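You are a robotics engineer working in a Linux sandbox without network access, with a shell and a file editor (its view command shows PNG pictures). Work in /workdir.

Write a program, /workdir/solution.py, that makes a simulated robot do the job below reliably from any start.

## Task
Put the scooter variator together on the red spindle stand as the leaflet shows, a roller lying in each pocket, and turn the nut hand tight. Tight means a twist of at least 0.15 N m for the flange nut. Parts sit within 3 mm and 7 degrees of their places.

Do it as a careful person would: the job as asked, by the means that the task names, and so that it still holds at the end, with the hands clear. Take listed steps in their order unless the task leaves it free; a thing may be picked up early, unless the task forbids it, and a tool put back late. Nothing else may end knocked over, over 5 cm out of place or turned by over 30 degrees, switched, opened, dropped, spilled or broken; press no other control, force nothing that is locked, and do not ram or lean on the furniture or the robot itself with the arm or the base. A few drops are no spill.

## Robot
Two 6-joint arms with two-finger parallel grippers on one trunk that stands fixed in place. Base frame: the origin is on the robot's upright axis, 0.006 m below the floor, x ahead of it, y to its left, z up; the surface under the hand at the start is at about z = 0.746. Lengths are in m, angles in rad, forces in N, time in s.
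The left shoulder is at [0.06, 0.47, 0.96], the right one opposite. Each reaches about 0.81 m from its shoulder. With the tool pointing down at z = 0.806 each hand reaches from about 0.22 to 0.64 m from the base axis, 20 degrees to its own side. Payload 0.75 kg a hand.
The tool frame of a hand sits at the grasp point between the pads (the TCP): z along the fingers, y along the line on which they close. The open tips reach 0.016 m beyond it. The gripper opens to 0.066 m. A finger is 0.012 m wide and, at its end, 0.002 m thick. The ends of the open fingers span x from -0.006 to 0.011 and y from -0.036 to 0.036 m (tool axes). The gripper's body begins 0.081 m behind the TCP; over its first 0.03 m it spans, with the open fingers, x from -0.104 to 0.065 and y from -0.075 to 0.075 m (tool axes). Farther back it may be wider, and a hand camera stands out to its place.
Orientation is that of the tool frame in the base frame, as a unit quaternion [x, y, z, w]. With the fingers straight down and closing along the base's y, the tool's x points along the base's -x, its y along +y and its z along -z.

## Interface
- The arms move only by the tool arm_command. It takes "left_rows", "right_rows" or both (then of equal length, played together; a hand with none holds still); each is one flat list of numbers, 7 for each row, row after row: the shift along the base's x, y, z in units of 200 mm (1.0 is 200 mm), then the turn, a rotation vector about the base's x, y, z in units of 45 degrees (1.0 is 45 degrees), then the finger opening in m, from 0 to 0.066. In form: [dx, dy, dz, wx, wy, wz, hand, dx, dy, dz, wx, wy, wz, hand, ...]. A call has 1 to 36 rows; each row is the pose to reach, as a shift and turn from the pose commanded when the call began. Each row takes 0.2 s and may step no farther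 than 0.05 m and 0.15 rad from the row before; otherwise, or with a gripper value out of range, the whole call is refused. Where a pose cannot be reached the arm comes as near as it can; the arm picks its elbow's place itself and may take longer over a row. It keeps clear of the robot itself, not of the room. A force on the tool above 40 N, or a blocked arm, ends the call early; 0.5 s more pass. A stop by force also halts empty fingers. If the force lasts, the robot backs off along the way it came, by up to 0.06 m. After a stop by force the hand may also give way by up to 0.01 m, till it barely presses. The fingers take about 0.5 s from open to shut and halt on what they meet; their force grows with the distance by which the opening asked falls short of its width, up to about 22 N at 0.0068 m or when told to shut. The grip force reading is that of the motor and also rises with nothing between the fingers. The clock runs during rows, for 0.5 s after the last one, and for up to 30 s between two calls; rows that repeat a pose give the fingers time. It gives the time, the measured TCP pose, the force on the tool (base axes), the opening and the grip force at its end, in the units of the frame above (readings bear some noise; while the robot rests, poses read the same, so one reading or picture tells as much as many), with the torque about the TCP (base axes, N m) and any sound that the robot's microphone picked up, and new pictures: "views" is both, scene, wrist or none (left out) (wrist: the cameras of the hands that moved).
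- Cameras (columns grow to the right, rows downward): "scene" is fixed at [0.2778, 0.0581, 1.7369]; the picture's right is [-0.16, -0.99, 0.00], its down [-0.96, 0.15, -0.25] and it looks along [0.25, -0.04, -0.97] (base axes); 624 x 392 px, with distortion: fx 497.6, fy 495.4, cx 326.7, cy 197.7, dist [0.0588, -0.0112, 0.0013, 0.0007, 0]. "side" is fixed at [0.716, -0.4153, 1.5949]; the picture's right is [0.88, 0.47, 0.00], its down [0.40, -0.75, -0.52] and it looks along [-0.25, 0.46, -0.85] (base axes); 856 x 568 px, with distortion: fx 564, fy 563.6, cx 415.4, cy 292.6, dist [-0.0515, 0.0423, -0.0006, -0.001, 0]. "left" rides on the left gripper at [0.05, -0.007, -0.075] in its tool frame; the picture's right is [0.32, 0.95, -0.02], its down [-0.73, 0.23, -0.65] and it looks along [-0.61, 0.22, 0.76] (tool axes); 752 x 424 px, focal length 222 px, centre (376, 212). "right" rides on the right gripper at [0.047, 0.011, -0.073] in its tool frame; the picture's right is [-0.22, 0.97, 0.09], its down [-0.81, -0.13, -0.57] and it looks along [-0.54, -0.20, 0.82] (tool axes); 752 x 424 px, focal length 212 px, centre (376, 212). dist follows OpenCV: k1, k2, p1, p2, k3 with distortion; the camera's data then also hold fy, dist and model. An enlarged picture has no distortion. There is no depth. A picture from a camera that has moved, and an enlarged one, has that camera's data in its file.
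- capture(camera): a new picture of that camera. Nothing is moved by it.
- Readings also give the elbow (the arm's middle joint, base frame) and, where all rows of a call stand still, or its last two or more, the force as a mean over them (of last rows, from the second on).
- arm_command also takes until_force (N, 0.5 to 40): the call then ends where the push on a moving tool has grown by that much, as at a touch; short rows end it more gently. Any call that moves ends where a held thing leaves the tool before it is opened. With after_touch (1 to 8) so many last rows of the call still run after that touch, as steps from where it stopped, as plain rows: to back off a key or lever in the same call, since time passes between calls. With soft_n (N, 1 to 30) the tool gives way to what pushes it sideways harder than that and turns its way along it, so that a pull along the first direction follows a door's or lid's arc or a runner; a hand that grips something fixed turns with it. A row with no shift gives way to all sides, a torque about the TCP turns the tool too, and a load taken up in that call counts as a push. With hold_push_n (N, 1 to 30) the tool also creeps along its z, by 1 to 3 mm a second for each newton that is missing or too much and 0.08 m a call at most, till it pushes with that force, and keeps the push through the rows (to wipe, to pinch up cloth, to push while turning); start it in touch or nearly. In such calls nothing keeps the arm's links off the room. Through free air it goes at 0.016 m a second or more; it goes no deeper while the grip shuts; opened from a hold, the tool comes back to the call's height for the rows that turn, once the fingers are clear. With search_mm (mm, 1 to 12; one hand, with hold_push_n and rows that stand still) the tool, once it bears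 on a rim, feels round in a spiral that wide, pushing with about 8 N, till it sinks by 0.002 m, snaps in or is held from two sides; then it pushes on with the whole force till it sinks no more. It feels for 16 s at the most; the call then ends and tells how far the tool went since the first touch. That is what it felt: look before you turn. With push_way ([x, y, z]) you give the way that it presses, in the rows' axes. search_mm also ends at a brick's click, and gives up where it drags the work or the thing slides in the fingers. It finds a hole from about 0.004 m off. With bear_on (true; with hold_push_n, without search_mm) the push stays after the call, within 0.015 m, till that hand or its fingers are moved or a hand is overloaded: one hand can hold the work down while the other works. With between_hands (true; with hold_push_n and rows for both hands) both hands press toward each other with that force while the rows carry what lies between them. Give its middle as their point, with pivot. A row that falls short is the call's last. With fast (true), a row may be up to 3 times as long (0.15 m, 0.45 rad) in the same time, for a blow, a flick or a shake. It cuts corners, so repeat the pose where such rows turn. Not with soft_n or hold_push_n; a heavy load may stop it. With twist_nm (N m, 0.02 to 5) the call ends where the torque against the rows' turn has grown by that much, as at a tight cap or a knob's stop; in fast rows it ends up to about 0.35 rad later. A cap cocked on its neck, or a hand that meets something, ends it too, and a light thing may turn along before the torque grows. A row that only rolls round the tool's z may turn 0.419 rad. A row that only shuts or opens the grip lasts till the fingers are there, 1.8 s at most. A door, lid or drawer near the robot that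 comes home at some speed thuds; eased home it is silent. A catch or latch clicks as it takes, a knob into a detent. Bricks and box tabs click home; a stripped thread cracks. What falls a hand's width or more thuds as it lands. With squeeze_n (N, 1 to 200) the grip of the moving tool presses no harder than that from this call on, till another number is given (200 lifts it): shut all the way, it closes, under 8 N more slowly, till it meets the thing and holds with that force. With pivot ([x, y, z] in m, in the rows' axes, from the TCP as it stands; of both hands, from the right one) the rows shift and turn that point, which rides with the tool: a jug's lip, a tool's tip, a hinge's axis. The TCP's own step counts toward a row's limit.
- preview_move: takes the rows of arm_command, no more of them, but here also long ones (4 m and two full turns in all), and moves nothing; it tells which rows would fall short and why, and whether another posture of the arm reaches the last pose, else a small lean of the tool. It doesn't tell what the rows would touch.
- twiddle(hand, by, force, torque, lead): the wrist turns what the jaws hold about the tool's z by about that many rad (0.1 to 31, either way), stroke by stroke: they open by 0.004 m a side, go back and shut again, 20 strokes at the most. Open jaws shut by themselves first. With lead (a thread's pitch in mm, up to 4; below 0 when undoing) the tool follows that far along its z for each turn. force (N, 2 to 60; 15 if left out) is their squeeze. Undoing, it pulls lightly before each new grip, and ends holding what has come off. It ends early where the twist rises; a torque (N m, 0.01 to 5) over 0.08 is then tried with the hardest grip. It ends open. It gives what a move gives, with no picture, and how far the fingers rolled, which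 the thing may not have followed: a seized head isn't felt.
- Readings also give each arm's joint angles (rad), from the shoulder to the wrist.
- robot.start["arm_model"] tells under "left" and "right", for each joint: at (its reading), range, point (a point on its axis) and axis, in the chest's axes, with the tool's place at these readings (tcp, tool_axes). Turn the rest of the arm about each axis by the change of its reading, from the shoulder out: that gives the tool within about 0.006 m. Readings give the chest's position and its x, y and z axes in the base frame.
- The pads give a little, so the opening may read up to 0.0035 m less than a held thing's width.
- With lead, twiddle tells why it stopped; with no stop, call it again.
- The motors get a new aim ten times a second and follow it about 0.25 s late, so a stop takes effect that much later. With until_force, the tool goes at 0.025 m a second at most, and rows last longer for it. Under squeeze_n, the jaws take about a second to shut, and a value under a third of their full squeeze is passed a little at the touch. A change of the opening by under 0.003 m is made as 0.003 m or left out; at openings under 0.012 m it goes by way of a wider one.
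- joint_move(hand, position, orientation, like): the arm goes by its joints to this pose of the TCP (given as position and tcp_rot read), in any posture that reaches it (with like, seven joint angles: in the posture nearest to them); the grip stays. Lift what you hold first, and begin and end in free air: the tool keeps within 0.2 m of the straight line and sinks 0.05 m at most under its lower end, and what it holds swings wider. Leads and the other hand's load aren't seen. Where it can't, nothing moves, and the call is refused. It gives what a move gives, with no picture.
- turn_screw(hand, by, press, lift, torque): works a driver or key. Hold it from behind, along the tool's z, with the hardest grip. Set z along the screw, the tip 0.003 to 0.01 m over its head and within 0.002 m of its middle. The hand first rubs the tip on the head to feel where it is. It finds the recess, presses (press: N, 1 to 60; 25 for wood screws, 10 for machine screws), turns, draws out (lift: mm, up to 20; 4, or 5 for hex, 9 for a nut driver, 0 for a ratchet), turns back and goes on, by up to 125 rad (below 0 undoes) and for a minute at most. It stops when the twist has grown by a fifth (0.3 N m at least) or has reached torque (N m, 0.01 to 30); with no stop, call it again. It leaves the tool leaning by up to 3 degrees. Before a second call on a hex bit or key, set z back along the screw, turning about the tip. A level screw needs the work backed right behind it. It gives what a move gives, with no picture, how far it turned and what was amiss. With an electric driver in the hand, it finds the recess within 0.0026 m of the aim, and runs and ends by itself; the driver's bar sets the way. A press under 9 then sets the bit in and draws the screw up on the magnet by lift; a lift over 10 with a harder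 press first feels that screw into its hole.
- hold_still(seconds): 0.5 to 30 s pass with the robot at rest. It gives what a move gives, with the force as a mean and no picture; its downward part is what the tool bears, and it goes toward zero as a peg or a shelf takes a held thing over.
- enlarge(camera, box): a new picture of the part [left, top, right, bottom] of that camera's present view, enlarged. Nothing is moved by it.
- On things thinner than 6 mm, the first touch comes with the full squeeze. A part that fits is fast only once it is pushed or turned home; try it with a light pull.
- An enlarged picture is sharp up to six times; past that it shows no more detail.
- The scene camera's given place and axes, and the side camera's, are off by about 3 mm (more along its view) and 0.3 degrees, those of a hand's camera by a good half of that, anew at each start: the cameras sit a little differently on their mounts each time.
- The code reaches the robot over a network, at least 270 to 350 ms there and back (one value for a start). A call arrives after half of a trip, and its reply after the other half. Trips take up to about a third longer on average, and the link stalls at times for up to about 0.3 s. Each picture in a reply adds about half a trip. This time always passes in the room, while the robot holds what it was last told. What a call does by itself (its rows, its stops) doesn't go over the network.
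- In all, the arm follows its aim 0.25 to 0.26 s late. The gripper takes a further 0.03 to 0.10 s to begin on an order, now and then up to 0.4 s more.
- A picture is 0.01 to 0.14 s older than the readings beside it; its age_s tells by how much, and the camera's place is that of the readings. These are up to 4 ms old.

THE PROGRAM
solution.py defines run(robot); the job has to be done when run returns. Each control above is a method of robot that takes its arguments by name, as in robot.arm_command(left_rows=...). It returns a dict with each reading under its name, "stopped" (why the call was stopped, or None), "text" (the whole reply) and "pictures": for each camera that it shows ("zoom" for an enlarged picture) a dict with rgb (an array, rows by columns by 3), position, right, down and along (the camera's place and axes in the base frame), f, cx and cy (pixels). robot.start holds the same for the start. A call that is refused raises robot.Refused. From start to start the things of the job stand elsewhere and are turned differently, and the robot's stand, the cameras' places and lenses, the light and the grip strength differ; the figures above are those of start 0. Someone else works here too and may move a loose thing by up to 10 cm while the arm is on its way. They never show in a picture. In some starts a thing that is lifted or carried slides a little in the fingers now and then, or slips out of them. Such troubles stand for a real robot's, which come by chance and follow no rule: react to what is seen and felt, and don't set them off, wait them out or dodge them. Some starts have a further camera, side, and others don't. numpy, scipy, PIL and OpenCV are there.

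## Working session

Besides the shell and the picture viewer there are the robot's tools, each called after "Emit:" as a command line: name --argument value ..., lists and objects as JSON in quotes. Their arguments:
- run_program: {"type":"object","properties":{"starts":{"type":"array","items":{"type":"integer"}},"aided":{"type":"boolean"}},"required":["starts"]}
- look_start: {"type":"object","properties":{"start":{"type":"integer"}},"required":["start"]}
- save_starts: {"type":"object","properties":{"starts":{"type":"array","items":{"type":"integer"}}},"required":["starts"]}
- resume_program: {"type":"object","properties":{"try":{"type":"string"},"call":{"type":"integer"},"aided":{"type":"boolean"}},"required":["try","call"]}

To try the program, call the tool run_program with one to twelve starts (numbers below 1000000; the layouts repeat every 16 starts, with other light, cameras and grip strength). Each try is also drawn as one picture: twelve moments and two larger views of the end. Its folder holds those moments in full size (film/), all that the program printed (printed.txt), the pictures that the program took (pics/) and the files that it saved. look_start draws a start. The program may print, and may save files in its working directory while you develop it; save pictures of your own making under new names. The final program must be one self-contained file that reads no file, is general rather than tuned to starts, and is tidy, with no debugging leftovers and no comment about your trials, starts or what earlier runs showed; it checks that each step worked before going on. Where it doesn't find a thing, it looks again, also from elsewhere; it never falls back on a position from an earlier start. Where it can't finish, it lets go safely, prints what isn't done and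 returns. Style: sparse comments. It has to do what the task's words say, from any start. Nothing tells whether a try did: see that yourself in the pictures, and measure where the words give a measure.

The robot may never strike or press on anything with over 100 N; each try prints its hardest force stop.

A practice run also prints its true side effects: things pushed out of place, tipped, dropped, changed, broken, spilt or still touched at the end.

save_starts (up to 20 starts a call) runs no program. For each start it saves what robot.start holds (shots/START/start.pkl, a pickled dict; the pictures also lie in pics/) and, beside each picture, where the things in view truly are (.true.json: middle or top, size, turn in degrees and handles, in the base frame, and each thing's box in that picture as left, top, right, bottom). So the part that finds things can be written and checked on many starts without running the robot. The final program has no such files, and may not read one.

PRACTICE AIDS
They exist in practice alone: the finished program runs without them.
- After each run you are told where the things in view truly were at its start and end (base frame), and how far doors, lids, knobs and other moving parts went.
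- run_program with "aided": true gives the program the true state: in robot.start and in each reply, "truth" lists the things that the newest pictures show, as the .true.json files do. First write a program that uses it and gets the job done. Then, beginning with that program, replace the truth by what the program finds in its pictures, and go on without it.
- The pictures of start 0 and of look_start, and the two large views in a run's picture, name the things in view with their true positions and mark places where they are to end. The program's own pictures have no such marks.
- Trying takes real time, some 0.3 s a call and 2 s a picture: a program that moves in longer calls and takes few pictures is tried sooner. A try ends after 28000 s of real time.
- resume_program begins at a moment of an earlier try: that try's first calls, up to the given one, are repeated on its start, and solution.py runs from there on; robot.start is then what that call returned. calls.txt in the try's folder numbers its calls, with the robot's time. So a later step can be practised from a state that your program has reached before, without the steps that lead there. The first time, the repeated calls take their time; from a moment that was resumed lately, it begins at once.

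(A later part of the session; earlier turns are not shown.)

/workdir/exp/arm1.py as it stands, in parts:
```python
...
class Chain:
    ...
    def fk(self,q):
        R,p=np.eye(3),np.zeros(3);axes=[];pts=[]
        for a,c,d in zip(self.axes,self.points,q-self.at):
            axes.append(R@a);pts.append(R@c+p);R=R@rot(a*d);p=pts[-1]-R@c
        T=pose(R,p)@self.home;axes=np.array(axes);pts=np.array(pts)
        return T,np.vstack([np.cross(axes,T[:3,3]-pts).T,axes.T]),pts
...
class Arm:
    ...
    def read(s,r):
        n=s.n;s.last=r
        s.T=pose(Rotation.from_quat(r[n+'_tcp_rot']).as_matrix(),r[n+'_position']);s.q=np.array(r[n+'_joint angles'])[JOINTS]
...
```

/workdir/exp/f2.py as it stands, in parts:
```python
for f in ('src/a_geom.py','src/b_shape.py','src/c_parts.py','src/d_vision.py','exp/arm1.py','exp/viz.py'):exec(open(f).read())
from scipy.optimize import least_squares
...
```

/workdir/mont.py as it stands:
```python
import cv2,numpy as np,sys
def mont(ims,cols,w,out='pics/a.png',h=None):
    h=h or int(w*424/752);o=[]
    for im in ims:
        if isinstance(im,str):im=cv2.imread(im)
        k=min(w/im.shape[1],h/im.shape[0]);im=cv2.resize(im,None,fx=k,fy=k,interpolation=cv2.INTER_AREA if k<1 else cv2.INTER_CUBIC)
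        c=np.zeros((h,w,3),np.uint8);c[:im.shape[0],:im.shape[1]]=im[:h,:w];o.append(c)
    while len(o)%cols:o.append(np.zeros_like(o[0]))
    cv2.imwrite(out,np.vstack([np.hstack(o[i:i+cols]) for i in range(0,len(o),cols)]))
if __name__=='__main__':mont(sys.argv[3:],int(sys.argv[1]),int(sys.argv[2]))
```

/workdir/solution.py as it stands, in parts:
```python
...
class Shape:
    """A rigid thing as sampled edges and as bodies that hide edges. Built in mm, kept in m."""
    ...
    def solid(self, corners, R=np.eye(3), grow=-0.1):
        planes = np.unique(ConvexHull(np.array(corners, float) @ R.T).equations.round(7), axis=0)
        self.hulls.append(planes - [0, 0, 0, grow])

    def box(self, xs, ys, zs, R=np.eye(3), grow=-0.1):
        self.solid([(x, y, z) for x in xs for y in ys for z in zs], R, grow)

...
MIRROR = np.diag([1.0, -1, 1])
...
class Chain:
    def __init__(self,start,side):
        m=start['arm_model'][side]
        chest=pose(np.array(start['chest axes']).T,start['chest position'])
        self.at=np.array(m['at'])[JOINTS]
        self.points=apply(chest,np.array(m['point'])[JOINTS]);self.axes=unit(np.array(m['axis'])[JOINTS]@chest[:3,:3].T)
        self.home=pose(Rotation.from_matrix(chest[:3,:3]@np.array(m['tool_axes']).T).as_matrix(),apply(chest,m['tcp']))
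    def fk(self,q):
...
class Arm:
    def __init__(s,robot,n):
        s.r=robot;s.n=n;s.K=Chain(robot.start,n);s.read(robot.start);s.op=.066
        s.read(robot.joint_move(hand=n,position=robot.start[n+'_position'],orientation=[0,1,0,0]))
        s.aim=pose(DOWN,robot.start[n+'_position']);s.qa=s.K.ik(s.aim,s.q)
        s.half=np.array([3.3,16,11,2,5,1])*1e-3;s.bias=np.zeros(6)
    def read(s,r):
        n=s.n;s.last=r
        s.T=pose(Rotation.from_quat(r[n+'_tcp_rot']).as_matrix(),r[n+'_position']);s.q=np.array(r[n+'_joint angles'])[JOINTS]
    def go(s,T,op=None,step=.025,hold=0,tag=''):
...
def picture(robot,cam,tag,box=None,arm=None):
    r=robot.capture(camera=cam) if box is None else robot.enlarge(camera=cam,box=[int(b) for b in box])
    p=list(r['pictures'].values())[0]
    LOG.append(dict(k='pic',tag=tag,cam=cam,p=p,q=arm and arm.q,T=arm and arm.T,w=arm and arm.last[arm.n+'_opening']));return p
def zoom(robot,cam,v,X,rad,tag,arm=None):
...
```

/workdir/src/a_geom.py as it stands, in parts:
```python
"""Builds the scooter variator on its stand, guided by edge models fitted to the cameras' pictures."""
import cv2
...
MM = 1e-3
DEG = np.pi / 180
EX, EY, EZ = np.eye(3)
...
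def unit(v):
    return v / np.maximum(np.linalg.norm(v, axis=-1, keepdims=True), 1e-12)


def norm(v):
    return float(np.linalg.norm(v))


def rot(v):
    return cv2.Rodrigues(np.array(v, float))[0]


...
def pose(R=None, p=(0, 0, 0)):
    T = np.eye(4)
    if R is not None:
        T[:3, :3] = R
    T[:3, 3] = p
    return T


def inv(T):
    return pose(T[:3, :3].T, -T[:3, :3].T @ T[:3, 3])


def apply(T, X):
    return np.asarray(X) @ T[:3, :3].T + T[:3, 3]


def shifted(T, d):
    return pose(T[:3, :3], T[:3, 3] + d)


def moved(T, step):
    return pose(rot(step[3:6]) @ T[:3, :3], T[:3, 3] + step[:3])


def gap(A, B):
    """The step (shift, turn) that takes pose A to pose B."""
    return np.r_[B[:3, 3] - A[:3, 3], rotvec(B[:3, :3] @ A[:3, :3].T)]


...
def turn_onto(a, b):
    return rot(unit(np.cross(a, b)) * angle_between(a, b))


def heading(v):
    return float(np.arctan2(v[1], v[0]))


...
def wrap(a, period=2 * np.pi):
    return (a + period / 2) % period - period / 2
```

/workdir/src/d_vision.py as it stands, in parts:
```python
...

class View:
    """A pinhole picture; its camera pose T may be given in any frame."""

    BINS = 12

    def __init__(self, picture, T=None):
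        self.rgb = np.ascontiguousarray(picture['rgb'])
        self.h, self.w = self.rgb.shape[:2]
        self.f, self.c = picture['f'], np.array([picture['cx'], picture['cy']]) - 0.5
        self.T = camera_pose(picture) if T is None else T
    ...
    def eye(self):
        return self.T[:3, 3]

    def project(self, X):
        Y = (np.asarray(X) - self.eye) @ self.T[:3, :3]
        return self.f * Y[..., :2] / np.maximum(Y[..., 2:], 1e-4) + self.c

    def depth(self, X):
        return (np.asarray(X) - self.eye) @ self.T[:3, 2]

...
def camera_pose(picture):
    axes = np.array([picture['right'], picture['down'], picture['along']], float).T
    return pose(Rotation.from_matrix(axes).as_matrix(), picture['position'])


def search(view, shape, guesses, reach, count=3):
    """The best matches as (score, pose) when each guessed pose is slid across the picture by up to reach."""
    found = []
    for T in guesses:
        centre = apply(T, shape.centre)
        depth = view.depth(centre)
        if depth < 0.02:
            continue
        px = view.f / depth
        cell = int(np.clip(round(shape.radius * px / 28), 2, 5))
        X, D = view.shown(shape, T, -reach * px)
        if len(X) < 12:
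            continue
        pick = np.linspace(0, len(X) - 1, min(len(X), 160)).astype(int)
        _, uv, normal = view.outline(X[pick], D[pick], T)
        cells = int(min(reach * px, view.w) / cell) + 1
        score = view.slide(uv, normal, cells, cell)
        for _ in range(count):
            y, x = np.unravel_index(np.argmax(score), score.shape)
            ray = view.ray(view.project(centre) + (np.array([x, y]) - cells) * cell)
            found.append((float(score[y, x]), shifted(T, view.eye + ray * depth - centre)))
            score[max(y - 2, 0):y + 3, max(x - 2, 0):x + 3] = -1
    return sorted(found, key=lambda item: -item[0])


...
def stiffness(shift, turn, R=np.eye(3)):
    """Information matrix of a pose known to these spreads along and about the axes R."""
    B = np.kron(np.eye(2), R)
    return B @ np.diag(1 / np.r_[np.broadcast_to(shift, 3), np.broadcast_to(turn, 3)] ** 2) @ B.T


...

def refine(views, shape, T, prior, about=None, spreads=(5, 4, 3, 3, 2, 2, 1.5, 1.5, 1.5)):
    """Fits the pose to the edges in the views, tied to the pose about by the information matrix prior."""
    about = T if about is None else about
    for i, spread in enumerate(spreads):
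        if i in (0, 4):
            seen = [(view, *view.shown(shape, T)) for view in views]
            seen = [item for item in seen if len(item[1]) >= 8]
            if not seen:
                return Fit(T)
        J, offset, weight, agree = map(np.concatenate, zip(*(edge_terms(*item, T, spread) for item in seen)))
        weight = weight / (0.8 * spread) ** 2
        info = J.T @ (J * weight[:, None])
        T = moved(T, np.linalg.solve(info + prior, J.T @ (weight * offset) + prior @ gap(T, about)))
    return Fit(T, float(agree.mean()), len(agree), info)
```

View /workdir/pics/a.png

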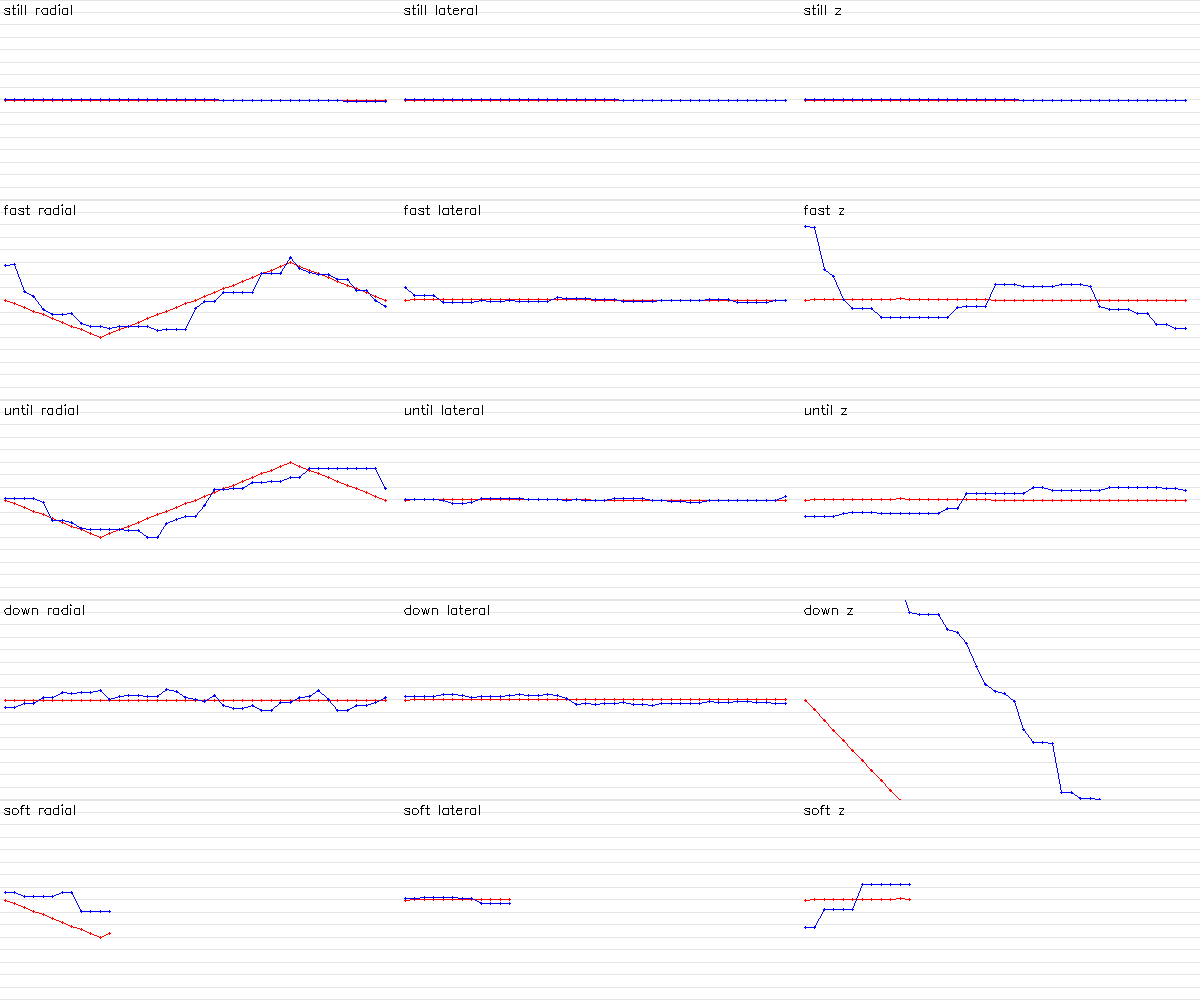

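```bash
cd /workdir && export OMP_NUM_THREADS=1 && cat > exp/h5.py <<'EOF'
for f in ('src/a_geom.py','exp/arm1.py'):exec(open(f).read())
np.set_printoptions(precision=1)
D=[]
for s in (1,8,19,12):
    st,L=pickle.load(open(f'runs/007_start{s}/log.pkl','rb'))
    for n in('left','right'):
        K=Chain(st,n)
        for e in L:
            if e['k']=='move' and e['n']==n:
                T,J,P=K.fk(e['q']);D.append((e['qa']-e['q'],e['d'],e['want']-e['q0'],J[2],s*2+(n=='left')))
lag,d,tot,lev,who=map(np.array,zip(*D))
for j in range(6):
    ok=(np.abs(d[:,j])>.004)&(np.abs(tot[:,j])>.02)
    s=np.sign(d[ok,j]);l=lev[ok,j];y=lag[ok,j]*1e3
    A=np.c_[l,s,s*l] if j in(1,2) else np.c_[l,s];x=np.linalg.lstsq(A,y,rcond=1e-3)[0]
    print(j,ok.sum(),x,(y-A@x).std(),l.min().round(2),l.max().round(2),np.array([((y-A@x)*s)[who[ok]==w].mean() for w in set(who[ok])]))
    A=np.c_[l,s,1+0*s];x=np.linalg.lstsq(A,y,rcond=1e-3)[0];print('    ',x,(y-A@x).std())
EOF
python3 exp/h5.py; grep -h -i "stop" runs/006_start12/calls.txt runs/006_start12/printed.txt | head -5; head -c 900 runs/007_start8/calls.txt
```

```text
0 119 [0.  1.7] 3.395415307207833 0.0 0.0 [-0.5  0.9  0.5  1.  -0.2 -0.1 -0.1 -1.5]
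     [ 0.   1.6 -0.4] 3.3953724323392858
1 157 [ 39.1   2.1 -25.8] 4.30856847434416 -0.64 -0.25 [-1.   0.4  0.8 -1.6  0.9  0.2 -1.   1.2]
     [50.9 14.3  6.2] 4.689259104110658
2 181 [27.8 14.5 22.3] 7.533866159104489 -0.38 -0.22 [-1.2 -0.6  2.  -1.   2.  -0.4 -0.7 -0.3]
     [14.1  8.4 -3.7] 7.547500969780308
3 8 [-676.1    4.9] 3.2946699847653207 -0.01 0.01 [-2.5 -0.2  0.1 -2.4  7.5]
     [-104.9    1.3    3.5] 2.9023053148887223
4 132 [48.2  4.1] 5.407728078963873 -0.08 0.01 [-0.8  0.7  3.2 -1.2  0.2 -0.6 -0.5 -0.5]
     [42.6  4.3 -1.2] 5.403713540236287
5 130 [0.  3.6] 3.9785375770185585 -0.0 0.0 [-0.7 -0.1  0.  -0.5  1.1 -0.4  0.3  0.3]
     [ 0.   3.7 -0.4] 3.9784874086549453
STOP stopped in row 1 (left hand): the held thing left the tool; the commanded pose is now the measured one
1 1.0 s joint_move
2 2.1 s joint_move
3 5.3 s arm_command
4 8.6 s arm_command
5 9.0 s capture
6 9.5 s enlarge
7 10.0 s capture
8 10.6 s enlarge
9 13.5 s arm_command
10 15.1 s arm_command
11 17.0 s arm_command
12 17.3 s enlarge
13 19.4 s arm_command
14 19.7 s enlarge
15 21.8 s arm_command
16 22.1 s enlarge
17 24.8 s arm_command
18 26.7 s arm_command
19 27.0 s enlarge
20 29.7 s arm_command
21 30.0 s enlarge
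22 32.5 s arm_command
23 32.8 s enlarge
24 36.0 s arm_command
25 36.4 s enlarge
26 39.6 s arm_command
27 40.0 s enlarge
28 42.2 s arm_command
29 42.6 s enlarge
30 45.0 s arm_command
31 45.4 s enlarge
32 48.5 s arm_command
33 48.8 s enlarge
34 51.5 s arm_command
35 51.8 s enlarge
36 54.5 s arm_command
37 54.8 s enlarge
38 57.7 s arm_command
39 58.0 s enlarge
40 60.3 s arm_command
41 60.6 s enlarge
42 62.1 s arm_command
43 62.4 s enlarge
44 63.9 s arm_command
45 64.2 s enlarge
46 65.7 s a
```

```bash
cd /workdir && python3 mont.py 2 752 shots/0/pics/000_left.png shots/3/pics/000_right.png shots/7/pics/000_left.png shots/12/pics/000_right.png; python3 -c "
import json;print(json.load(open('shots/4/pics/000_scene.true.json')))" | cut -c1-1500
```

```text
{'time_s': 0.0, 'things': [{'name': 'spindle stand', 'centre': [0.462, -0.038, 0.79], 'size': [0.117, 0.117, 0.09], 'yaw': -104.0, 'tilt': 0, 'foot_top_z': [0.745, 0.835], 'box': [305, 185, 367, 243]}, {'name': 'drive boss', 'centre': [0.519, 0.041, 0.756], 'size': [0.022, 0.022, 0.033], 'yaw': 158.0, 'tilt': 90, 'foot_top_z': [0.742, 0.771], 'box': [282, 195, 299, 207]}, {'name': 'sliding sheave', 'centre': [0.43, 0.259, 0.769], 'size': [0.101, 0.101, 0.044], 'yaw': 16.0, 'tilt': 8, 'foot_top_z': [0.738, 0.801], 'box': [171, 248, 223, 301]}, {'name': 'blue roller', 'centre': [0.458, -0.179, 0.764], 'size': [0.017, 0.017, 0.013], 'yaw': -101.0, 'tilt': 90, 'foot_top_z': [0.754, 0.773], 'box': [397, 190, 406, 199]}, {'name': 'blue roller', 'centre': [0.438, -0.254, 0.764], 'size': [0.017, 0.017, 0.013], 'yaw': -79.0, 'tilt': 90, 'foot_top_z': [0.754, 0.773], 'box': [434, 188, 445, 197]}, {'name': 'blue roller', 'centre': [0.478, -0.205, 0.764], 'size': [0.017, 0.017, 0.013], 'yaw': -90.0, 'tilt': 90, 'foot_top_z': [0.754, 0.773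], 'box': [405, 177, 415, 186]}, {'name': 'blue roller', 'centre': [0.474, -0.262, 0.764], 'size': [0.017, 0.017, 0.013], 'yaw': -87.0, 'tilt': 90, 'foot_top_z': [0.754, 0.773], 'box': [432, 171, 441, 180]}, {'name': 'blue roller', 'centre': [0.542, -0.185, 0.764], 'size': [0.017, 0.017, 0.013], 'yaw': -90.0, 'tilt': 90, 'foot_top_z': [0.755, 0.772], 'box': [386, 152, 395, 161]}, {'name': 'blue roller', 'centre': [0.53, -0.273, 0.764], 'size': [0.017, 0.
```

View /workdir/pics/a.png

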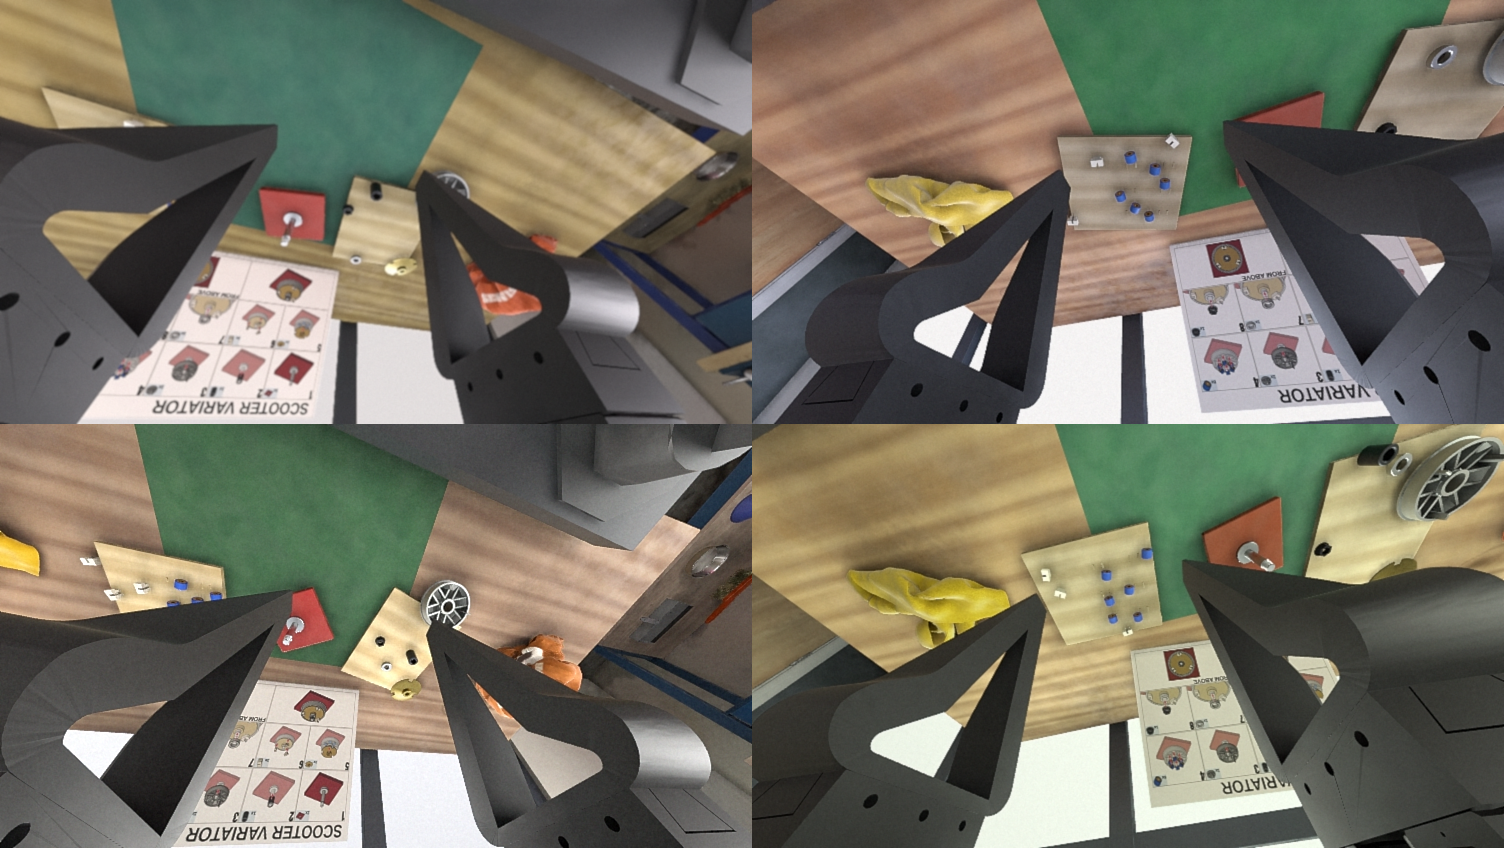

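```bash
cd /workdir && cat > src/e_arm.py <<'EOF'


# ---------------------------------------------------------------- the arms

JOINTS = [0, 1, 3, 4, 5, 6]
DOWN = np.diag([-1.0, 1, -1])
TIP = np.array([3.3, 0, 16.3]) * MM
WIDE = 0.066


class Trouble(Exception):
    """A step did not work out."""


def attitude(yaw, tilt=0.0):
    """Fingers down and leaning toward yaw by tilt; the camera sits on the side opposite to yaw."""
    return rot(EZ * yaw) @ rot(-EY * tilt) @ DOWN


def finger_shape(opening, grow=-0.1):
    s = Shape(1, 2)
    for half in (np.eye(3), MIRROR):
        out = np.array([0, opening / 2 / MM, 0])
        tip = np.array([(8.24, 0, 16.44), (-1.6, -0.1, 16.22), (8.22, 1.79, 16.44), (-1.6, 1.79, 16.22)]) + out
        root = np.array([(23.86, 8.74, -65), (-30.63, 8.07, -65), (24.63, 37.74, -65), (-30.63, 37.74, -65)]) + out
        s.line([tip[0], tip[1], (tip[1] + root[1]) / 2], half)
        s.line([tip[2], 0.6 * tip[2] + 0.4 * root[2]], half)
        s.solid(np.vstack([tip, root]), half, grow)
        s.box((10, 27.5), out[1] + np.array([6.5, 38]), (-64, -46), half, grow)
    return s


def reading_pose(reply, side):
    return pose(Rotation.from_quat(reply[side + '_tcp_rot']).as_matrix(), reply[side + '_position'])


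class Chain:
    def __init__(self, start, side):
        model = start['arm_model'][side]
        chest = pose(Rotation.from_matrix(np.array(start['chest axes']).T).as_matrix(), start['chest position'])
        self.at, self.limits = np.array(model['at'])[JOINTS], np.array(model['range'])[JOINTS]
        self.points = apply(chest, np.array(model['point'])[JOINTS])
        self.axes = unit(np.array(model['axis'])[JOINTS] @ chest[:3, :3].T)
        self.home = chest @ pose(Rotation.from_matrix(np.array(model['tool_axes']).T).as_matrix(), model['tcp'])
        self.shoulder, self.wrist = self.points[1], apply(inv(self.home), self.points[4])
        self.reach = norm(self.points[2] - self.points[1]) + norm(self.points[4] - self.points[2])

    def frames(self, q):
        R, p, axes, points = np.eye(3), np.zeros(3), [], []
        for axis, point, angle in zip(self.axes, self.points, q - self.at):
            axes.append(R @ axis)
            points.append(R @ point + p)
            R = R @ rot(axis * angle)
            p = points[-1] - R @ point
        return pose(R, p) @ self.home, np.array(axes), np.array(points)

    def fk(self, q):
        return self.frames(q)[0]

    def jacobian(self, q):
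        T, axes, points = self.frames(q)
        return np.vstack([np.cross(axes, T[:3, 3] - points).T, axes.T])

    def ik(self, T, q):
        for _ in range(30):
            miss = gap(self.fk(q), T)
            if np.abs(miss).max() < 1e-5:
                break
            J = self.jacobian(q)
            step = np.linalg.solve(J.T @ J + 1e-5 * np.eye(6), J.T @ miss)
            q = q + step / max(1, np.abs(step).max() / 0.4)
        return q

    def solve(self, T):
        """The elbow-up posture for a pose."""
        before, after = (heading(apply(A, self.wrist) - self.shoulder) for A in (self.home, T))
        q = np.array([self.at[0] + self.axes[0, 2] * wrap(after - before), 0.6, 1.2, 0, 1.2, 0])
        A, axes, _ = self.frames(q)
        across = A[:3, :3].T @ turn_onto(T[:3, 2], A[:3, 2]) @ T[:3, 0]
        q[5] = heading(across) * (axes[5] @ A[:3, 2])
        return wrap(self.ik(T, q))


class Arm:
    """One arm. Poses are where the tool truly is, as far as the calibration knows; q are joint readings."""

    FRICTION = np.array([2.2, 13.5, 5.5, 1.5, 3.0, 2.5]) * 1e-3
    SAG = np.array([0, 39, 24, 0, 45, 0]) * 1e-3
    SCATTER = np.array([0.5, 1.5, 2.5, 1.2, 2.0, 2.0]) * 1e-3
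    SUBSETS = np.array([[bool(k >> j & 1) for j in range(6)] for k in range(1, 64)])

    def __init__(self, robot, side):
        self.robot, self.side, self.sign = robot, side, 1 if side == 'left' else -1
        self.chain = Chain(robot.start, side)
        self.offsets, self.shift = np.zeros(6), np.zeros(3)
        self.trim, self.friction = np.zeros(6), self.FRICTION.copy()
        self.order, self.aim = WIDE, None
        self.note(robot.start)
        self.given_mount = inv(reading_pose(robot.start, side)) @ camera_pose(robot.start['pictures'][side])
        self.mount, self.pictures = self.given_mount, 1

    def note(self, reply):
        self.reply, self.opening = reply, reply[self.side + '_opening']
        self.q = self.chain.ik(reading_pose(reply, self.side), np.array(reply[self.side + '_joint angles'])[JOINTS])

    def pose_at(self, q):
        return shifted(self.chain.fk(q + self.offsets), self.shift)

    @property
    def T(self):
        return self.pose_at(self.q)

    def joints_for(self, T, near=None):
        T = shifted(T, -self.shift)
        return (self.chain.solve(T) if near is None else self.chain.ik(T, near + self.offsets)) - self.offsets

    def slack(self, T):
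        """How much farther the wrist could reach."""
        return self.chain.reach - norm(apply(T, self.chain.wrist) - self.shift - self.chain.shoulder)

    def bearing(self, point):
        return heading(point - self.chain.shoulder)

    def reaches(self, T):
        if self.slack(T) < 0.012:
            return False
        q = self.joints_for(T)
        low, high = self.chain.limits.T
        spare = np.array([0.1, 0.02, 0.1, 0.1, 0.1, 0.15])
        return bool(norm(gap(self.pose_at(q), T)) < 1e-3 and q[4] > 0.2 and np.all((q > low + spare) & (q < high - spare)))

    def lead(self, q, way):
        """The aim that brings the joints to q against gravity and friction when they come the given way."""
        return q + self.SAG * self.chain.jacobian(q)[2] + self.trim + way * self.friction

    def sync(self):
        """Gives the robot a known aim, from which the following rows count."""
        self.aim = self.chain.fk(self.lead(self.q, 0))
        self.note(self.robot.joint_move(hand=self.side, position=self.aim[:3, 3].tolist(),
                                        orientation=Rotation.from_matrix(self.aim[:3, :3]).as_quat().tolist(),
                                        like=np.insert(self.q, 2, 0).tolist()))

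    def command(self, aims, **options):
        """Plays the aims as rows. Returns why the robot stopped, if it did."""
        rows, last = [], self.aim
        for aim in aims:
            step = gap(last, aim)
            n = int(max(norm(step[:3]) / 0.048, norm(step[3:]) / 0.145)) + 1
            rows += [moved(last, step * k / n) for k in range(1, n)] + [aim]
            last = aim
        for i in range(0, len(rows), 36):
            batch = rows[i:i + 36]
            flat = [np.r_[gap(self.aim, aim) / np.repeat([0.2, 45 * DEG], 3), self.order] for aim in batch]
            self.note(self.robot.arm_command(**{self.side + '_rows': np.ravel(flat).round(9).tolist()}, **options))
            self.aim = batch[-1]
            if self.reply['stopped']:
                self.aim = reading_pose(self.reply, self.side)
                return self.reply['stopped']

    def follow(self, path, learn=True, way=None, **options):
        ways = np.clip(np.diff([self.q] + path, axis=0) * len(path) / 0.004, -1, 1) if way is None else [way]
        stopped = self.command([self.chain.fk(self.lead(q, w)) for q, w in zip(path, ways)], **options)
        if learn and not stopped:
            miss = np.clip(path[-1] - self.q, -0.012, 0.012)
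            self.trim = np.clip(self.trim + 0.35 * miss, -0.03, 0.03)
            self.friction = np.clip(self.friction + 0.12 * miss * ways[-1], 0.4 * self.FRICTION, 1.4 * self.FRICTION)
        return stopped

    def line(self, T, step=0.012, **options):
        A, path = self.T, [self.q]
        way = gap(A, T)
        n = int(max(norm(way[:3]) / step, norm(way[3:]) / 0.1)) + 1
        for k in range(1, n + 1):
            path.append(self.joints_for(moved(A, way * k / n), path[-1]))
        return self.follow(path[1:], **options)

    def swing(self, T):
        """Goes through free air, by the joints."""
        way = self.joints_for(T) - self.q
        n = int(max(norm(gap(self.T, T)[:3]) / 0.028, np.abs(way).max() / 0.1)) + 2
        return self.follow([self.q + way * np.sin(np.pi / 2 * k / n) ** 2 for k in range(1, n + 1)])

    def nudge(self, miss, tolerance):
        """Corrects a small miss with those joints that do it with the least scatter."""
        J, miss = self.chain.jacobian(self.q + self.offsets) / tolerance[:, None], miss / tolerance
        scatter = (J ** 2).sum(0) * self.SCATTER ** 2
        steps = np.zeros(self.SUBSETS.shape)
        for step, used in zip(steps, self.SUBSETS):
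            A = J[:, used]
            step[used] = np.linalg.solve(A.T @ A + 0.002 * np.diag((A ** 2).sum(0)), A.T @ miss)
        step = steps[np.argmin(((steps @ J.T - miss) ** 2).sum(1) + self.SUBSETS @ scatter)]
        return self.follow([self.q + step], way=np.sign(step))

    def settle(self, T, across=0.6 * MM, height=1.2 * MM, turn=1.0 * DEG, tries=12):
        tolerance = np.array([across, across, height, turn, turn, turn])
        for _ in range(tries):
            miss = gap(self.T, T)
            if np.all(np.abs(miss) < tolerance):
                return True
            if self.line(T, 0.004) if norm(miss[:3]) > 0.004 else self.nudge(miss, tolerance):
                break
        return False

    def jaws(self, opening, **options):
        self.order = float(np.clip(opening, 0, WIDE))
        return self.command([self.aim] * 2, **options)

    def look(self, centre, radius):
        """An enlarged picture of a ball in the room from the hand's camera."""
        whole = View(self.robot.start['pictures'][self.side], self.T @ self.mount)
        picture = enlarge(self.robot, self.side, whole, centre, radius)
        camera = camera_pose(picture)
        drift = gap(self.given_mount, inv(reading_pose(self.reply, self.side)) @ camera)
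        if norm(drift[:3]) < MM:
            self.pictures += 1
            self.given_mount = moved(self.given_mount, drift / self.pictures)
        self.q = self.chain.ik(camera @ inv(self.given_mount), self.q)
        view = View(picture, self.T @ self.mount)
        view.blockers = [(finger_shape(self.opening, 0.7), self.T)]
        return view

    def find_mount(self):
        """Corrects the camera's place on the hand by the edges of the fingers."""
        view = self.look(apply(self.T, (0, 0, -0.005)), 0.028)
        view.T, view.blockers = self.given_mount, []
        fingers = finger_shape(self.opening, -0.4)
        fingers.points = fingers.points - view.eye
        fingers.hulls = []
        given = pose(None, view.eye)
        prior = stiffness(1.5 * MM, 0.15 * DEG)
        starts = [shifted(given, view.T[:3, :3] @ (x, y, 0) * MM) for x in (-2.5, 0, 2.5) for y in (-2.5, 0, 2.5)]
        fit = max((refine([view], fingers, T, prior, given, ROUGH + FINE) for T in starts), key=lambda f: f.score)
        if fit.score > 0.6:
            self.mount = given @ inv(fit.T) @ view.T
        return fit.score > 0.6
EOF
python3 - <<'EOF'
s=open('src/d_vision.py').read()
s=s.replace("def refine(views, shape, T, prior, about=None, spreads=(5, 4, 3, 3, 2, 2, 1.5, 1.5, 1.5)):","def refine(views, shape, T, prior, about=None, spreads=FINE):")
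s=s.replace("        if i in (0, 4):\n","        if i % 5 == 0:\n")
s=s.replace("class View:\n","ROUGH = (12, 10, 8, 8, 6)\nFINE = (5, 4, 3, 3, 2, 2, 1.5, 1.5, 1.5)\n\n\nclass View:\n")
s=s.replace("def search(view",'''def enlarge(robot, camera, whole, centre, radius):
    """The enlarged picture round a ball, for a camera whose whole view is given."""
    half = np.clip(radius * whole.f / max(whole.depth(centre), 0.02), whole.h / 12, whole.h / 2)
    half = np.array([half * whole.w / whole.h, half])
    middle = np.clip(whole.project(centre), half, [whole.w, whole.h] - half)
    return robot.enlarge(camera=camera, box=np.rint([*(middle - half), *(middle + half)]).astype(int).tolist())['pictures']['zoom']


def search(view''')
open('src/d_vision.py','w').write(s)
EOF
cat src/{a_geom,b_shape,c_parts,d_vision,e_arm}.py - > solution.py <<'EOF'
import pickle
np.set_printoptions(precision=2,suppress=True,linewidth=200)
def run(robot):
    LOG=[]
    arms=[Arm(robot,'left'),Arm(robot,'right')]
    for a in arms:
        a.sync();a.swing(pose(attitude(-a.sign*60*DEG),[0.18,a.sign*0.24,1.0]))
    f0=Arm.follow
    def f(s,path,**k):
        q0=s.q;r=f0(s,path,**k);LOG.append(('f',q0,path[-1],s.q,s.chain.ik(s.aim,s.q),k.get('way'),s.T));return r
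    Arm.follow=f
    a=arms[0];rng=np.random.default_rng(0)
    T0=pose(attitude(-60*DEG),[0.33,0,0.87]);a.order=0.03
    a.swing(shifted(T0,EZ*.06));ok=a.find_mount();print(ok,gap(a.given_mount,a.mount)*1e3)
    for i in range(24):
        T=pose(attitude(rng.uniform(-2.5,.5)),T0[:3,3]+rng.uniform(-.03,.03,3))
        LOG.append(('T',T))
        a.swing(shifted(T,EZ*.04));a.line(shifted(T,EZ*.012));a.line(T,.004);LOG.append(('s',))
        LOG.append(('ok',a.settle(T,.0004,.001,tries=15)))
        a.line(shifted(T,-EZ*.008),.004)
    pickle.dump((robot.start,LOG),open('log.pkl','wb'))
    print(a.trim*1e3,a.friction*1e3)
EOF
cat > exp/h6.py <<'EOF'
import sys,glob,pickle
exec(open('src/a_geom.py').read())
np.set_printoptions(formatter={'float':lambda x:'%5.1f'%x},linewidth=200)
B=rot(EZ*-60*DEG);N=[];first=[];last=[];sw=[]
for k,f in enumerate(sorted(glob.glob(f'runs/{sys.argv[1]}_*/log.pkl'))):
    st,L=pickle.load(open(f,'rb'));c=0
    for i,e in enumerate(L):
        if e[0]=='T':T=e[1];c+=1;er=lambda e,dz=0:(gap(shifted(T,EZ*dz),e[6]).reshape(2,3)@B).ravel()*1e3;sw.append(np.r_[er(L[i+1],.04)[:3],er(L[i+2],.012)[:3]])
        if e[0]=='s':i0=i;first.append(er(L[i-1]))
        if e[0]=='ok':
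            N.append(i-i0-1);last.append(er(L[i+1],-.008))
            if k==0 and c<8:
                for x in [L[i0-1]]+L[i0+1:i]:print(er(x),'want',(x[2]-x[1])*1e3,'got',(x[3]-x[1])*1e3,'lag',(x[4]-x[3])*1e3)
                print()
print(np.bincount(N),np.mean(N))
for x in (sw,first,last):print(np.mean(x,0),np.std(x,0))
EOF
```

```text
(no output)
```

Emit:
run_program --starts '[3,8]'

```text
start 3: the program ran to its end; ended at 321 s after 230 calls; force stops 0; side effects: none; picture: runs/011_start3/film.png
truly, at the start (base frame, m): spindle stand middle [0.513, 0.083, 0.779], turned -177.0 degrees; drive boss middle [0.634, 0.226, 0.759], turned -8.0 degrees; sliding sheave middle [0.458, 0.371, 0.765], turned 40.0 degrees; blue roller middle [0.496, -0.104, 0.751], turned 70.0 degrees; blue roller middle [0.463, -0.136, 0.751], turned 86.0 degrees; blue roller middle [0.528, -0.095, 0.751], turned -105.0 degrees; blue roller middle [0.531, -0.174, 0.751], turned -91.0 degrees; blue roller middle [0.591, -0.138, 0.751], turned 85.0 degrees; blue roller middle [0.564, -0.157, 0.751], turned -126.0 degrees; ramp plate middle [0.645, 0.375, 0.749], turned -150.0 degrees; slide piece middle [0.558, -0.279, 0.75], turned 162.0 degrees; slide piece middle [0.454, -0.188, 0.75], turned -12.0 degrees; slide piece middle [0.455, -0.069, 0.75], turned -57.0 degrees; spacer middle [0.449, 0.271, 0.747], turned -14.0 degrees; flange nut middle [0.537, 0.237, 0.748], turned -7.0 degrees; sheave board middle [0.539, 0.294, 0.738], turned -102.0 degrees
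truly, at the end (base frame, m): spindle stand middle [0.513, 0.083, 0.779], turned -177.0 degrees; drive boss middle [0.634, 0.226, 0.759], turned -8.0 degrees; sliding sheave middle [0.458, 0.371, 0.765], turned 40.0 degrees; blue roller middle [0.496, -0.104, 0.751], turned 70.0 degrees; blue roller middle [0.463, -0.136, 0.751], turned 86.0 degrees; blue roller middle [0.528, -0.095, 0.751], turned -105.0 degrees; blue roller middle [0.531, -0.174, 0.751], turned -91.0 degrees; blue roller middle [0.591, -0.138, 0.751], turned 85.0 degrees; blue roller middle [0.564, -0.157, 0.751], turned -126.0 degrees; ramp plate middle [0.645, 0.375, 0.749], turned -150.0 degrees; slide piece middle [0.558, -0.279, 0.75], turned 162.0 degrees; slide piece middle [0.454, -0.188, 0.75], turned -12.0 degrees; slide piece middle [0.455, -0.069, 0.75], turned -57.0 degrees; spacer middle [0.449, 0.271, 0.747], turned -14.0 degrees; flange nut middle [0.537, 0.237, 0.748], turned -7.0 degrees; roller board middle [0.526, -0.165, 0.739], turned -107.0 degrees
True [ 2.27  1.84  1.68  2.84  1.06 -3.07]
[ 0.76 -2.43 -2.03  1.01  3.   -0.67] [ 3.08 17.05  4.32  1.66  1.2   1.45]

start 8: the program ran to its end; ended at 314 s after 216 calls; force stops 0; side effects: none; picture: runs/011_start8/film.png
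truly, at the start (base frame, m): spindle stand middle [0.501, 0.046, 0.782], turned 2.0 degrees; drive boss middle [0.482, 0.164, 0.762], turned -121.0 degrees; sliding sheave middle [0.443, 0.29, 0.768], turned 100.0 degrees; blue roller middle [0.432, -0.111, 0.754], turned -106.0 degrees; blue roller middle [0.43, -0.157, 0.754], turned 105.0 degrees; blue roller middle [0.481, -0.114, 0.754], turned 73.0 degrees; blue roller middle [0.442, -0.188, 0.754], turned 73.0 degrees; blue roller middle [0.512, -0.126, 0.755], turned 86.0 degrees; blue roller middle [0.52, -0.169, 0.754], turned 88.0 degrees; ramp plate middle [0.611, 0.345, 0.752], turned -97.0 degrees; slide piece middle [0.472, -0.263, 0.753], turned -143.0 degrees; slide piece middle [0.421, -0.24, 0.753], turned -164.0 degrees; slide piece middle [0.525, -0.23, 0.753], turned 19.0 degrees; spacer middle [0.549, 0.244, 0.749], turned -123.0 degrees; flange nut middle [0.547, 0.204, 0.75], turned -80.0 degrees; roller board middle [0.46, -0.189, 0.741], turned -94.0 degrees
truly, at the end (base frame, m): spindle stand middle [0.501, 0.046, 0.782], turned 2.0 degrees; drive boss middle [0.482, 0.164, 0.762], turned -121.0 degrees; sliding sheave middle [0.443, 0.29, 0.768], turned 100.0 degrees; blue roller middle [0.432, -0.111, 0.754], turned -106.0 degrees; blue roller middle [0.43, -0.157, 0.754], turned 105.0 degrees; blue roller middle [0.481, -0.114, 0.754], turned 73.0 degrees; blue roller middle [0.442, -0.188, 0.754], turned 73.0 degrees; blue roller middle [0.512, -0.126, 0.755], turned 86.0 degrees; blue roller middle [0.52, -0.169, 0.754], turned 88.0 degrees; ramp plate middle [0.611, 0.345, 0.752], turned -97.0 degrees; slide piece middle [0.472, -0.263, 0.753], turned -143.0 degrees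; slide piece middle [0.421, -0.24, 0.753], turned -164.0 degrees; slide piece middle [0.525, -0.23, 0.753], turned 19.0 degrees; spacer middle [0.549, 0.244, 0.749], turned -123.0 degrees; flange nut middle [0.547, 0.204, 0.75], turned -80.0 degrees; roller board middle [0.46, -0.189, 0.741], turned -94.0 degrees
True [ 3.13  2.31 -1.63 -1.34  0.84 -0.75]
[ 1.91  2.05 -4.45  1.82  5.06 -1.01] [ 3.07 14.78  6.75  2.1   4.05  1.25]
```

```bash
cd /workdir && python3 exp/h6.py 011
```

```text
[ -0.5   0.6  -0.1  -0.1  -2.8   0.6] want [  0.5   9.3  26.6   1.5 -34.5   1.5] got [ -0.6   4.3  36.5   1.4 -42.2   1.0] lag [  1.6  -6.9  -3.8   1.8  -3.3   1.9]
[  0.8  -0.6  -1.0  -6.0 -11.1   0.6] want [  0.0   0.0   0.0   3.1  -2.5   0.0] got [  0.1  -0.8   4.6   5.7 -12.4  -1.3] lag [  0.6 -19.8  -7.2   0.1   2.4   1.9]
[ -1.0  -0.3  -1.5  -5.7   0.2   0.6] want [  0.0  -1.8   0.0  -2.7   5.2   0.0] got [ -0.3   2.5  -3.2   0.2  12.0  -0.3] lag [  1.0 -35.7  -1.0  -3.7  -5.4   1.4]
[ -0.3  -0.4  -1.9  -4.5  -6.9   0.6] want [  0.0  -2.6   0.0  -1.9  -3.4   0.0] got [  0.6  -2.6   6.3  -1.6 -10.8   1.0] lag [  0.1 -33.5  -9.4  -2.5   3.0   0.2]
[ -0.3  -0.4  -1.9  -4.5  -6.9   0.6] want [  0.0  -3.0   0.0  -2.2   0.0   0.0] got [  0.0   0.0   0.0   0.0   0.0   0.0] lag [  0.5 -36.5  -5.3  -4.5  -0.6   0.8]
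[ -0.3  -0.5  -1.9  -4.5  -6.9   0.6] want [  0.0  -3.0   0.0  -2.2   0.0   0.0] got [  0.2  -0.2   0.4  -0.0  -0.2   0.2] lag [  0.3 -37.7  -5.7  -5.5  -0.4   0.7]
[ -0.2   0.9   0.3   1.0 -12.8   0.6] want [  0.0  -3.1   0.0  -2.6   0.0   0.0] got [ -0.3  -7.5   6.9  -5.9  -4.9   1.1] lag [  0.8 -31.7 -12.3  -1.1   4.4  -0.3]
[ -0.3   0.9   0.4   1.0 -12.8   2.6] want [  0.0   0.0   0.0   4.3   0.0   0.0] got [ -0.1  -0.5   0.7  -0.0  -0.1   1.8] lag [  0.6 -21.8  -8.5   4.8   1.4  -1.5]
[ -1.2  -0.6   0.2  -4.5  -6.9  -3.8] want [  0.0   0.0   0.0   4.5   0.0  -3.7] got [  0.6   1.8  -2.7   5.9   6.5  -7.1] lag [ -0.0 -23.9  -5.4   1.0  -5.3   0.2]
[ -0.7   0.7   0.3  -0.4 -11.3   5.1] want [  0.0   0.0   0.0  -3.2  -5.6   4.5] got [ -0.7  -2.0   3.5  -4.5  -5.7   9.2] lag [  1.1 -20.7 -10.7  -0.8  -2.1  -1.2]
[  0.2   0.5   0.3   0.9 -15.6   0.6] want [  0.0   0.0   0.0   3.2  -3.5  -5.8] got [  0.8   0.4  -0.8  -1.5  -3.9  -3.3] lag [ -0.2 -22.5  -7.6   6.8  -1.9  -5.2]
[  0.8   0.5   0.3  -0.6 -17.0   0.6] want [  0.0   0.0   0.0   2.4   0.0   0.0] got [ -0.6   1.4  -2.6   1.4  -0.2  -0.9] lag [  0.9 -23.6  -5.5   5.0  -0.7  -0.7]
[  0.9  -0.9   0.2  -6.3 -19.6   2.6] want [  0.0   0.0   0.0   2.6   4.1   0.0] got [  0.4  -1.6   3.5   5.8  -4.8   0.9] lag [  0.1 -21.1 -10.7   1.2   9.3  -2.1]
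[ -0.6  -0.6   0.3  -6.0 -11.1   0.6] want [  0.0   0.0   0.0  -4.3   5.1   0.0] got [ -0.5   0.5  -1.3   0.1   9.4  -2.4] lag [  0.9 -22.6  -7.1  -5.0   0.3   0.8]
[ -0.9   0.4  -1.2  -3.2 -11.2   0.6] want [  0.0   0.0   0.0  -3.1  -2.7   0.0] got [ -0.8  -0.1   5.2  -2.9  -5.1  -0.1] lag [  1.3 -22.3 -13.2  -2.7   1.5  -0.7]
[ -0.8  -0.5   0.2  -4.6  -9.8  -1.3] want [  0.0  -2.0   0.0   2.0  -3.4   0.0] got [  1.1   0.7  -6.1   1.5   6.8  -1.2] lag [ -0.3 -36.7  -3.7   2.2 -10.0   0.5]

[ -0.1   0.3   0.5   0.2  -7.2   2.2] want [  0.4  12.8  15.9  -0.1 -21.4   0.2] got [ -0.2   5.5  27.7   0.0 -33.1   1.8] lag [  1.6   2.2 -19.6  -0.9  13.2  -1.0]

[  1.6   0.5   1.4   1.8  -6.1   1.8] want [  0.4   9.0  29.5   0.4 -34.0   0.3] got [  0.3   8.7  25.0  -1.1 -35.4   2.4] lag [  1.2  -8.4   2.2   1.6  -2.6  -0.2]
[ -0.2   0.4  -0.4  -0.7   4.4   1.8] want [  0.0   2.6   0.0   1.9   6.5  -2.4] got [ -0.8   3.7  -0.8   2.0   7.6  -1.4] lag [  1.7  -9.7  -5.1   2.4   2.6  -1.8]

[  1.1  -0.2   1.3   0.7  -7.2   3.8] want [  1.0  21.0   7.3   1.0 -21.1  -1.2] got [  1.7  18.3   7.7  -0.0 -26.0   3.7] lag [  2.3  -2.6  -4.0   1.2   2.3  -2.3]
[ -0.7   0.0  -0.6   0.1   4.5  -2.2] want [  0.0   2.4   0.0   0.0   4.4  -3.8] got [ -0.7   4.2  -1.0   1.1   8.4  -7.1] lag [  2.8  -5.8  -7.4  -1.1   0.8   1.8]
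[ -0.8  -0.1  -0.6   1.0   6.2   1.8] want [  0.0   0.0   0.0   0.0  -3.5   2.2] got [  0.7   0.9  -1.7  -0.9   2.6   5.0] lag [  1.6 -20.6  -6.4   0.5  -7.2   3.3]
[ -0.0  -0.4  -0.5  -1.8   0.9   1.8] want [  0.0   0.0   0.0   0.0  -4.0   0.0] got [ -0.6  -1.1   1.7   2.8  -6.0  -1.6] lag [  2.7 -18.9  -9.2  -2.9  -2.0   3.7]

[ -0.1  -0.3  -3.3   0.9   1.8  -1.5] want [ -0.4   5.3  24.7  -0.9 -37.2   1.2] got [  0.4   9.7  27.5  -1.8 -42.6   0.7] lag [  0.4  -7.3  -6.9  -0.5   1.7   4.2]
[ -2.8  -0.1  -2.1   2.0  12.5  -1.5] want [  0.0  -5.9   0.0  -1.4   2.5   0.0] got [  0.1  -3.6   2.8  -1.0  11.6   0.3] lag [  1.2 -37.5 -14.5  -3.0  -3.1   2.8]
[  0.5  -0.1   2.3   2.6  -8.1   0.5] want [  0.0  -3.8   0.0   0.0 -11.9   0.0] got [  0.3  -8.2   0.4  -0.8 -12.8   2.4] lag [  1.0 -31.9 -13.1  -0.0  -2.4   0.6]
[  0.4  -0.1   0.8   3.5  -6.3   0.5] want [  0.0   4.4   0.0   0.0   0.0   0.0] got [  0.2   2.6   0.2  -0.9  -1.0   0.4] lag [  0.9  -2.7 -13.1   0.4   0.5   1.8]

[  0.5  -0.5  -0.4  -1.3   4.3  -2.7] want [ -0.5  11.7  20.9  -0.8 -26.6   0.5] got [ -0.2  17.3  12.3   0.7 -19.4  -2.3] lag [ -0.4  -8.5   3.5  -2.1  -6.6   3.2]
[ -1.6   0.2  -1.0   2.2  13.8   1.8] want [  0.0   0.0   0.0  -2.3   2.4   3.3] got [  0.2   0.0   2.1  -3.4   7.6   5.5] lag [ -0.1 -20.1 -10.8  -1.7  -3.4   1.9]
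[  0.8   0.4  -0.1   4.3   1.3   1.1] want [  0.0  -2.1   0.0   0.0  -7.2   0.0] got [  0.4  -1.2  -1.0  -2.5 -10.2   0.3] lag [ -0.3 -35.4  -8.4   2.2  -1.0  -0.1]
[  0.3   0.1  -0.1   4.6   3.3   1.8] want [  0.0   0.0   0.0   2.1   4.0   0.0] got [  0.7  -0.4   0.7  -0.3   1.7   1.4] lag [ -0.7 -20.0  -9.8   4.9   2.4  -1.4]

[  0.5  -0.2  -0.6  -1.5  -1.3  -4.2] want [  0.4  10.9  21.1  -2.9 -32.2  -1.8] got [  0.2  12.4  20.7  -1.3 -34.6  -6.6] lag [  1.1  -7.1   1.1  -3.4   1.4   2.8]
[ -0.8  -0.3  -1.2  -1.0   7.2   2.1] want [  0.0   0.0   0.0   0.0   2.5   4.2] got [  0.3   1.9  -1.7  -0.7   8.2   6.8] lag [  0.4 -22.6  -3.8  -0.2  -3.5   1.5]
[  0.1   0.4  -0.3   3.0   2.6   0.2] want [  0.0  -2.3   0.0  -1.2  -3.3   0.0] got [  0.3  -0.7  -1.8  -4.0  -2.0  -0.6] lag [  0.3 -37.2  -3.0   0.0  -3.5   0.7]

[ 7  5  3 11  1  4  3  1  4  0  2  0  1  2  1  3] 5.041666666666667
[ -0.0   0.0   0.0   0.1   0.0  -0.2] [  1.1   0.9   2.1   1.1   0.7   2.2]
[ -0.0   0.0  -0.2   0.1   0.4   0.2] [  0.9   0.5   1.4   1.8   5.1   1.9]
[  0.1  -0.0   0.6   0.4  -1.5   0.2] [  1.0   0.5   1.8   2.0   4.8   2.6]
```

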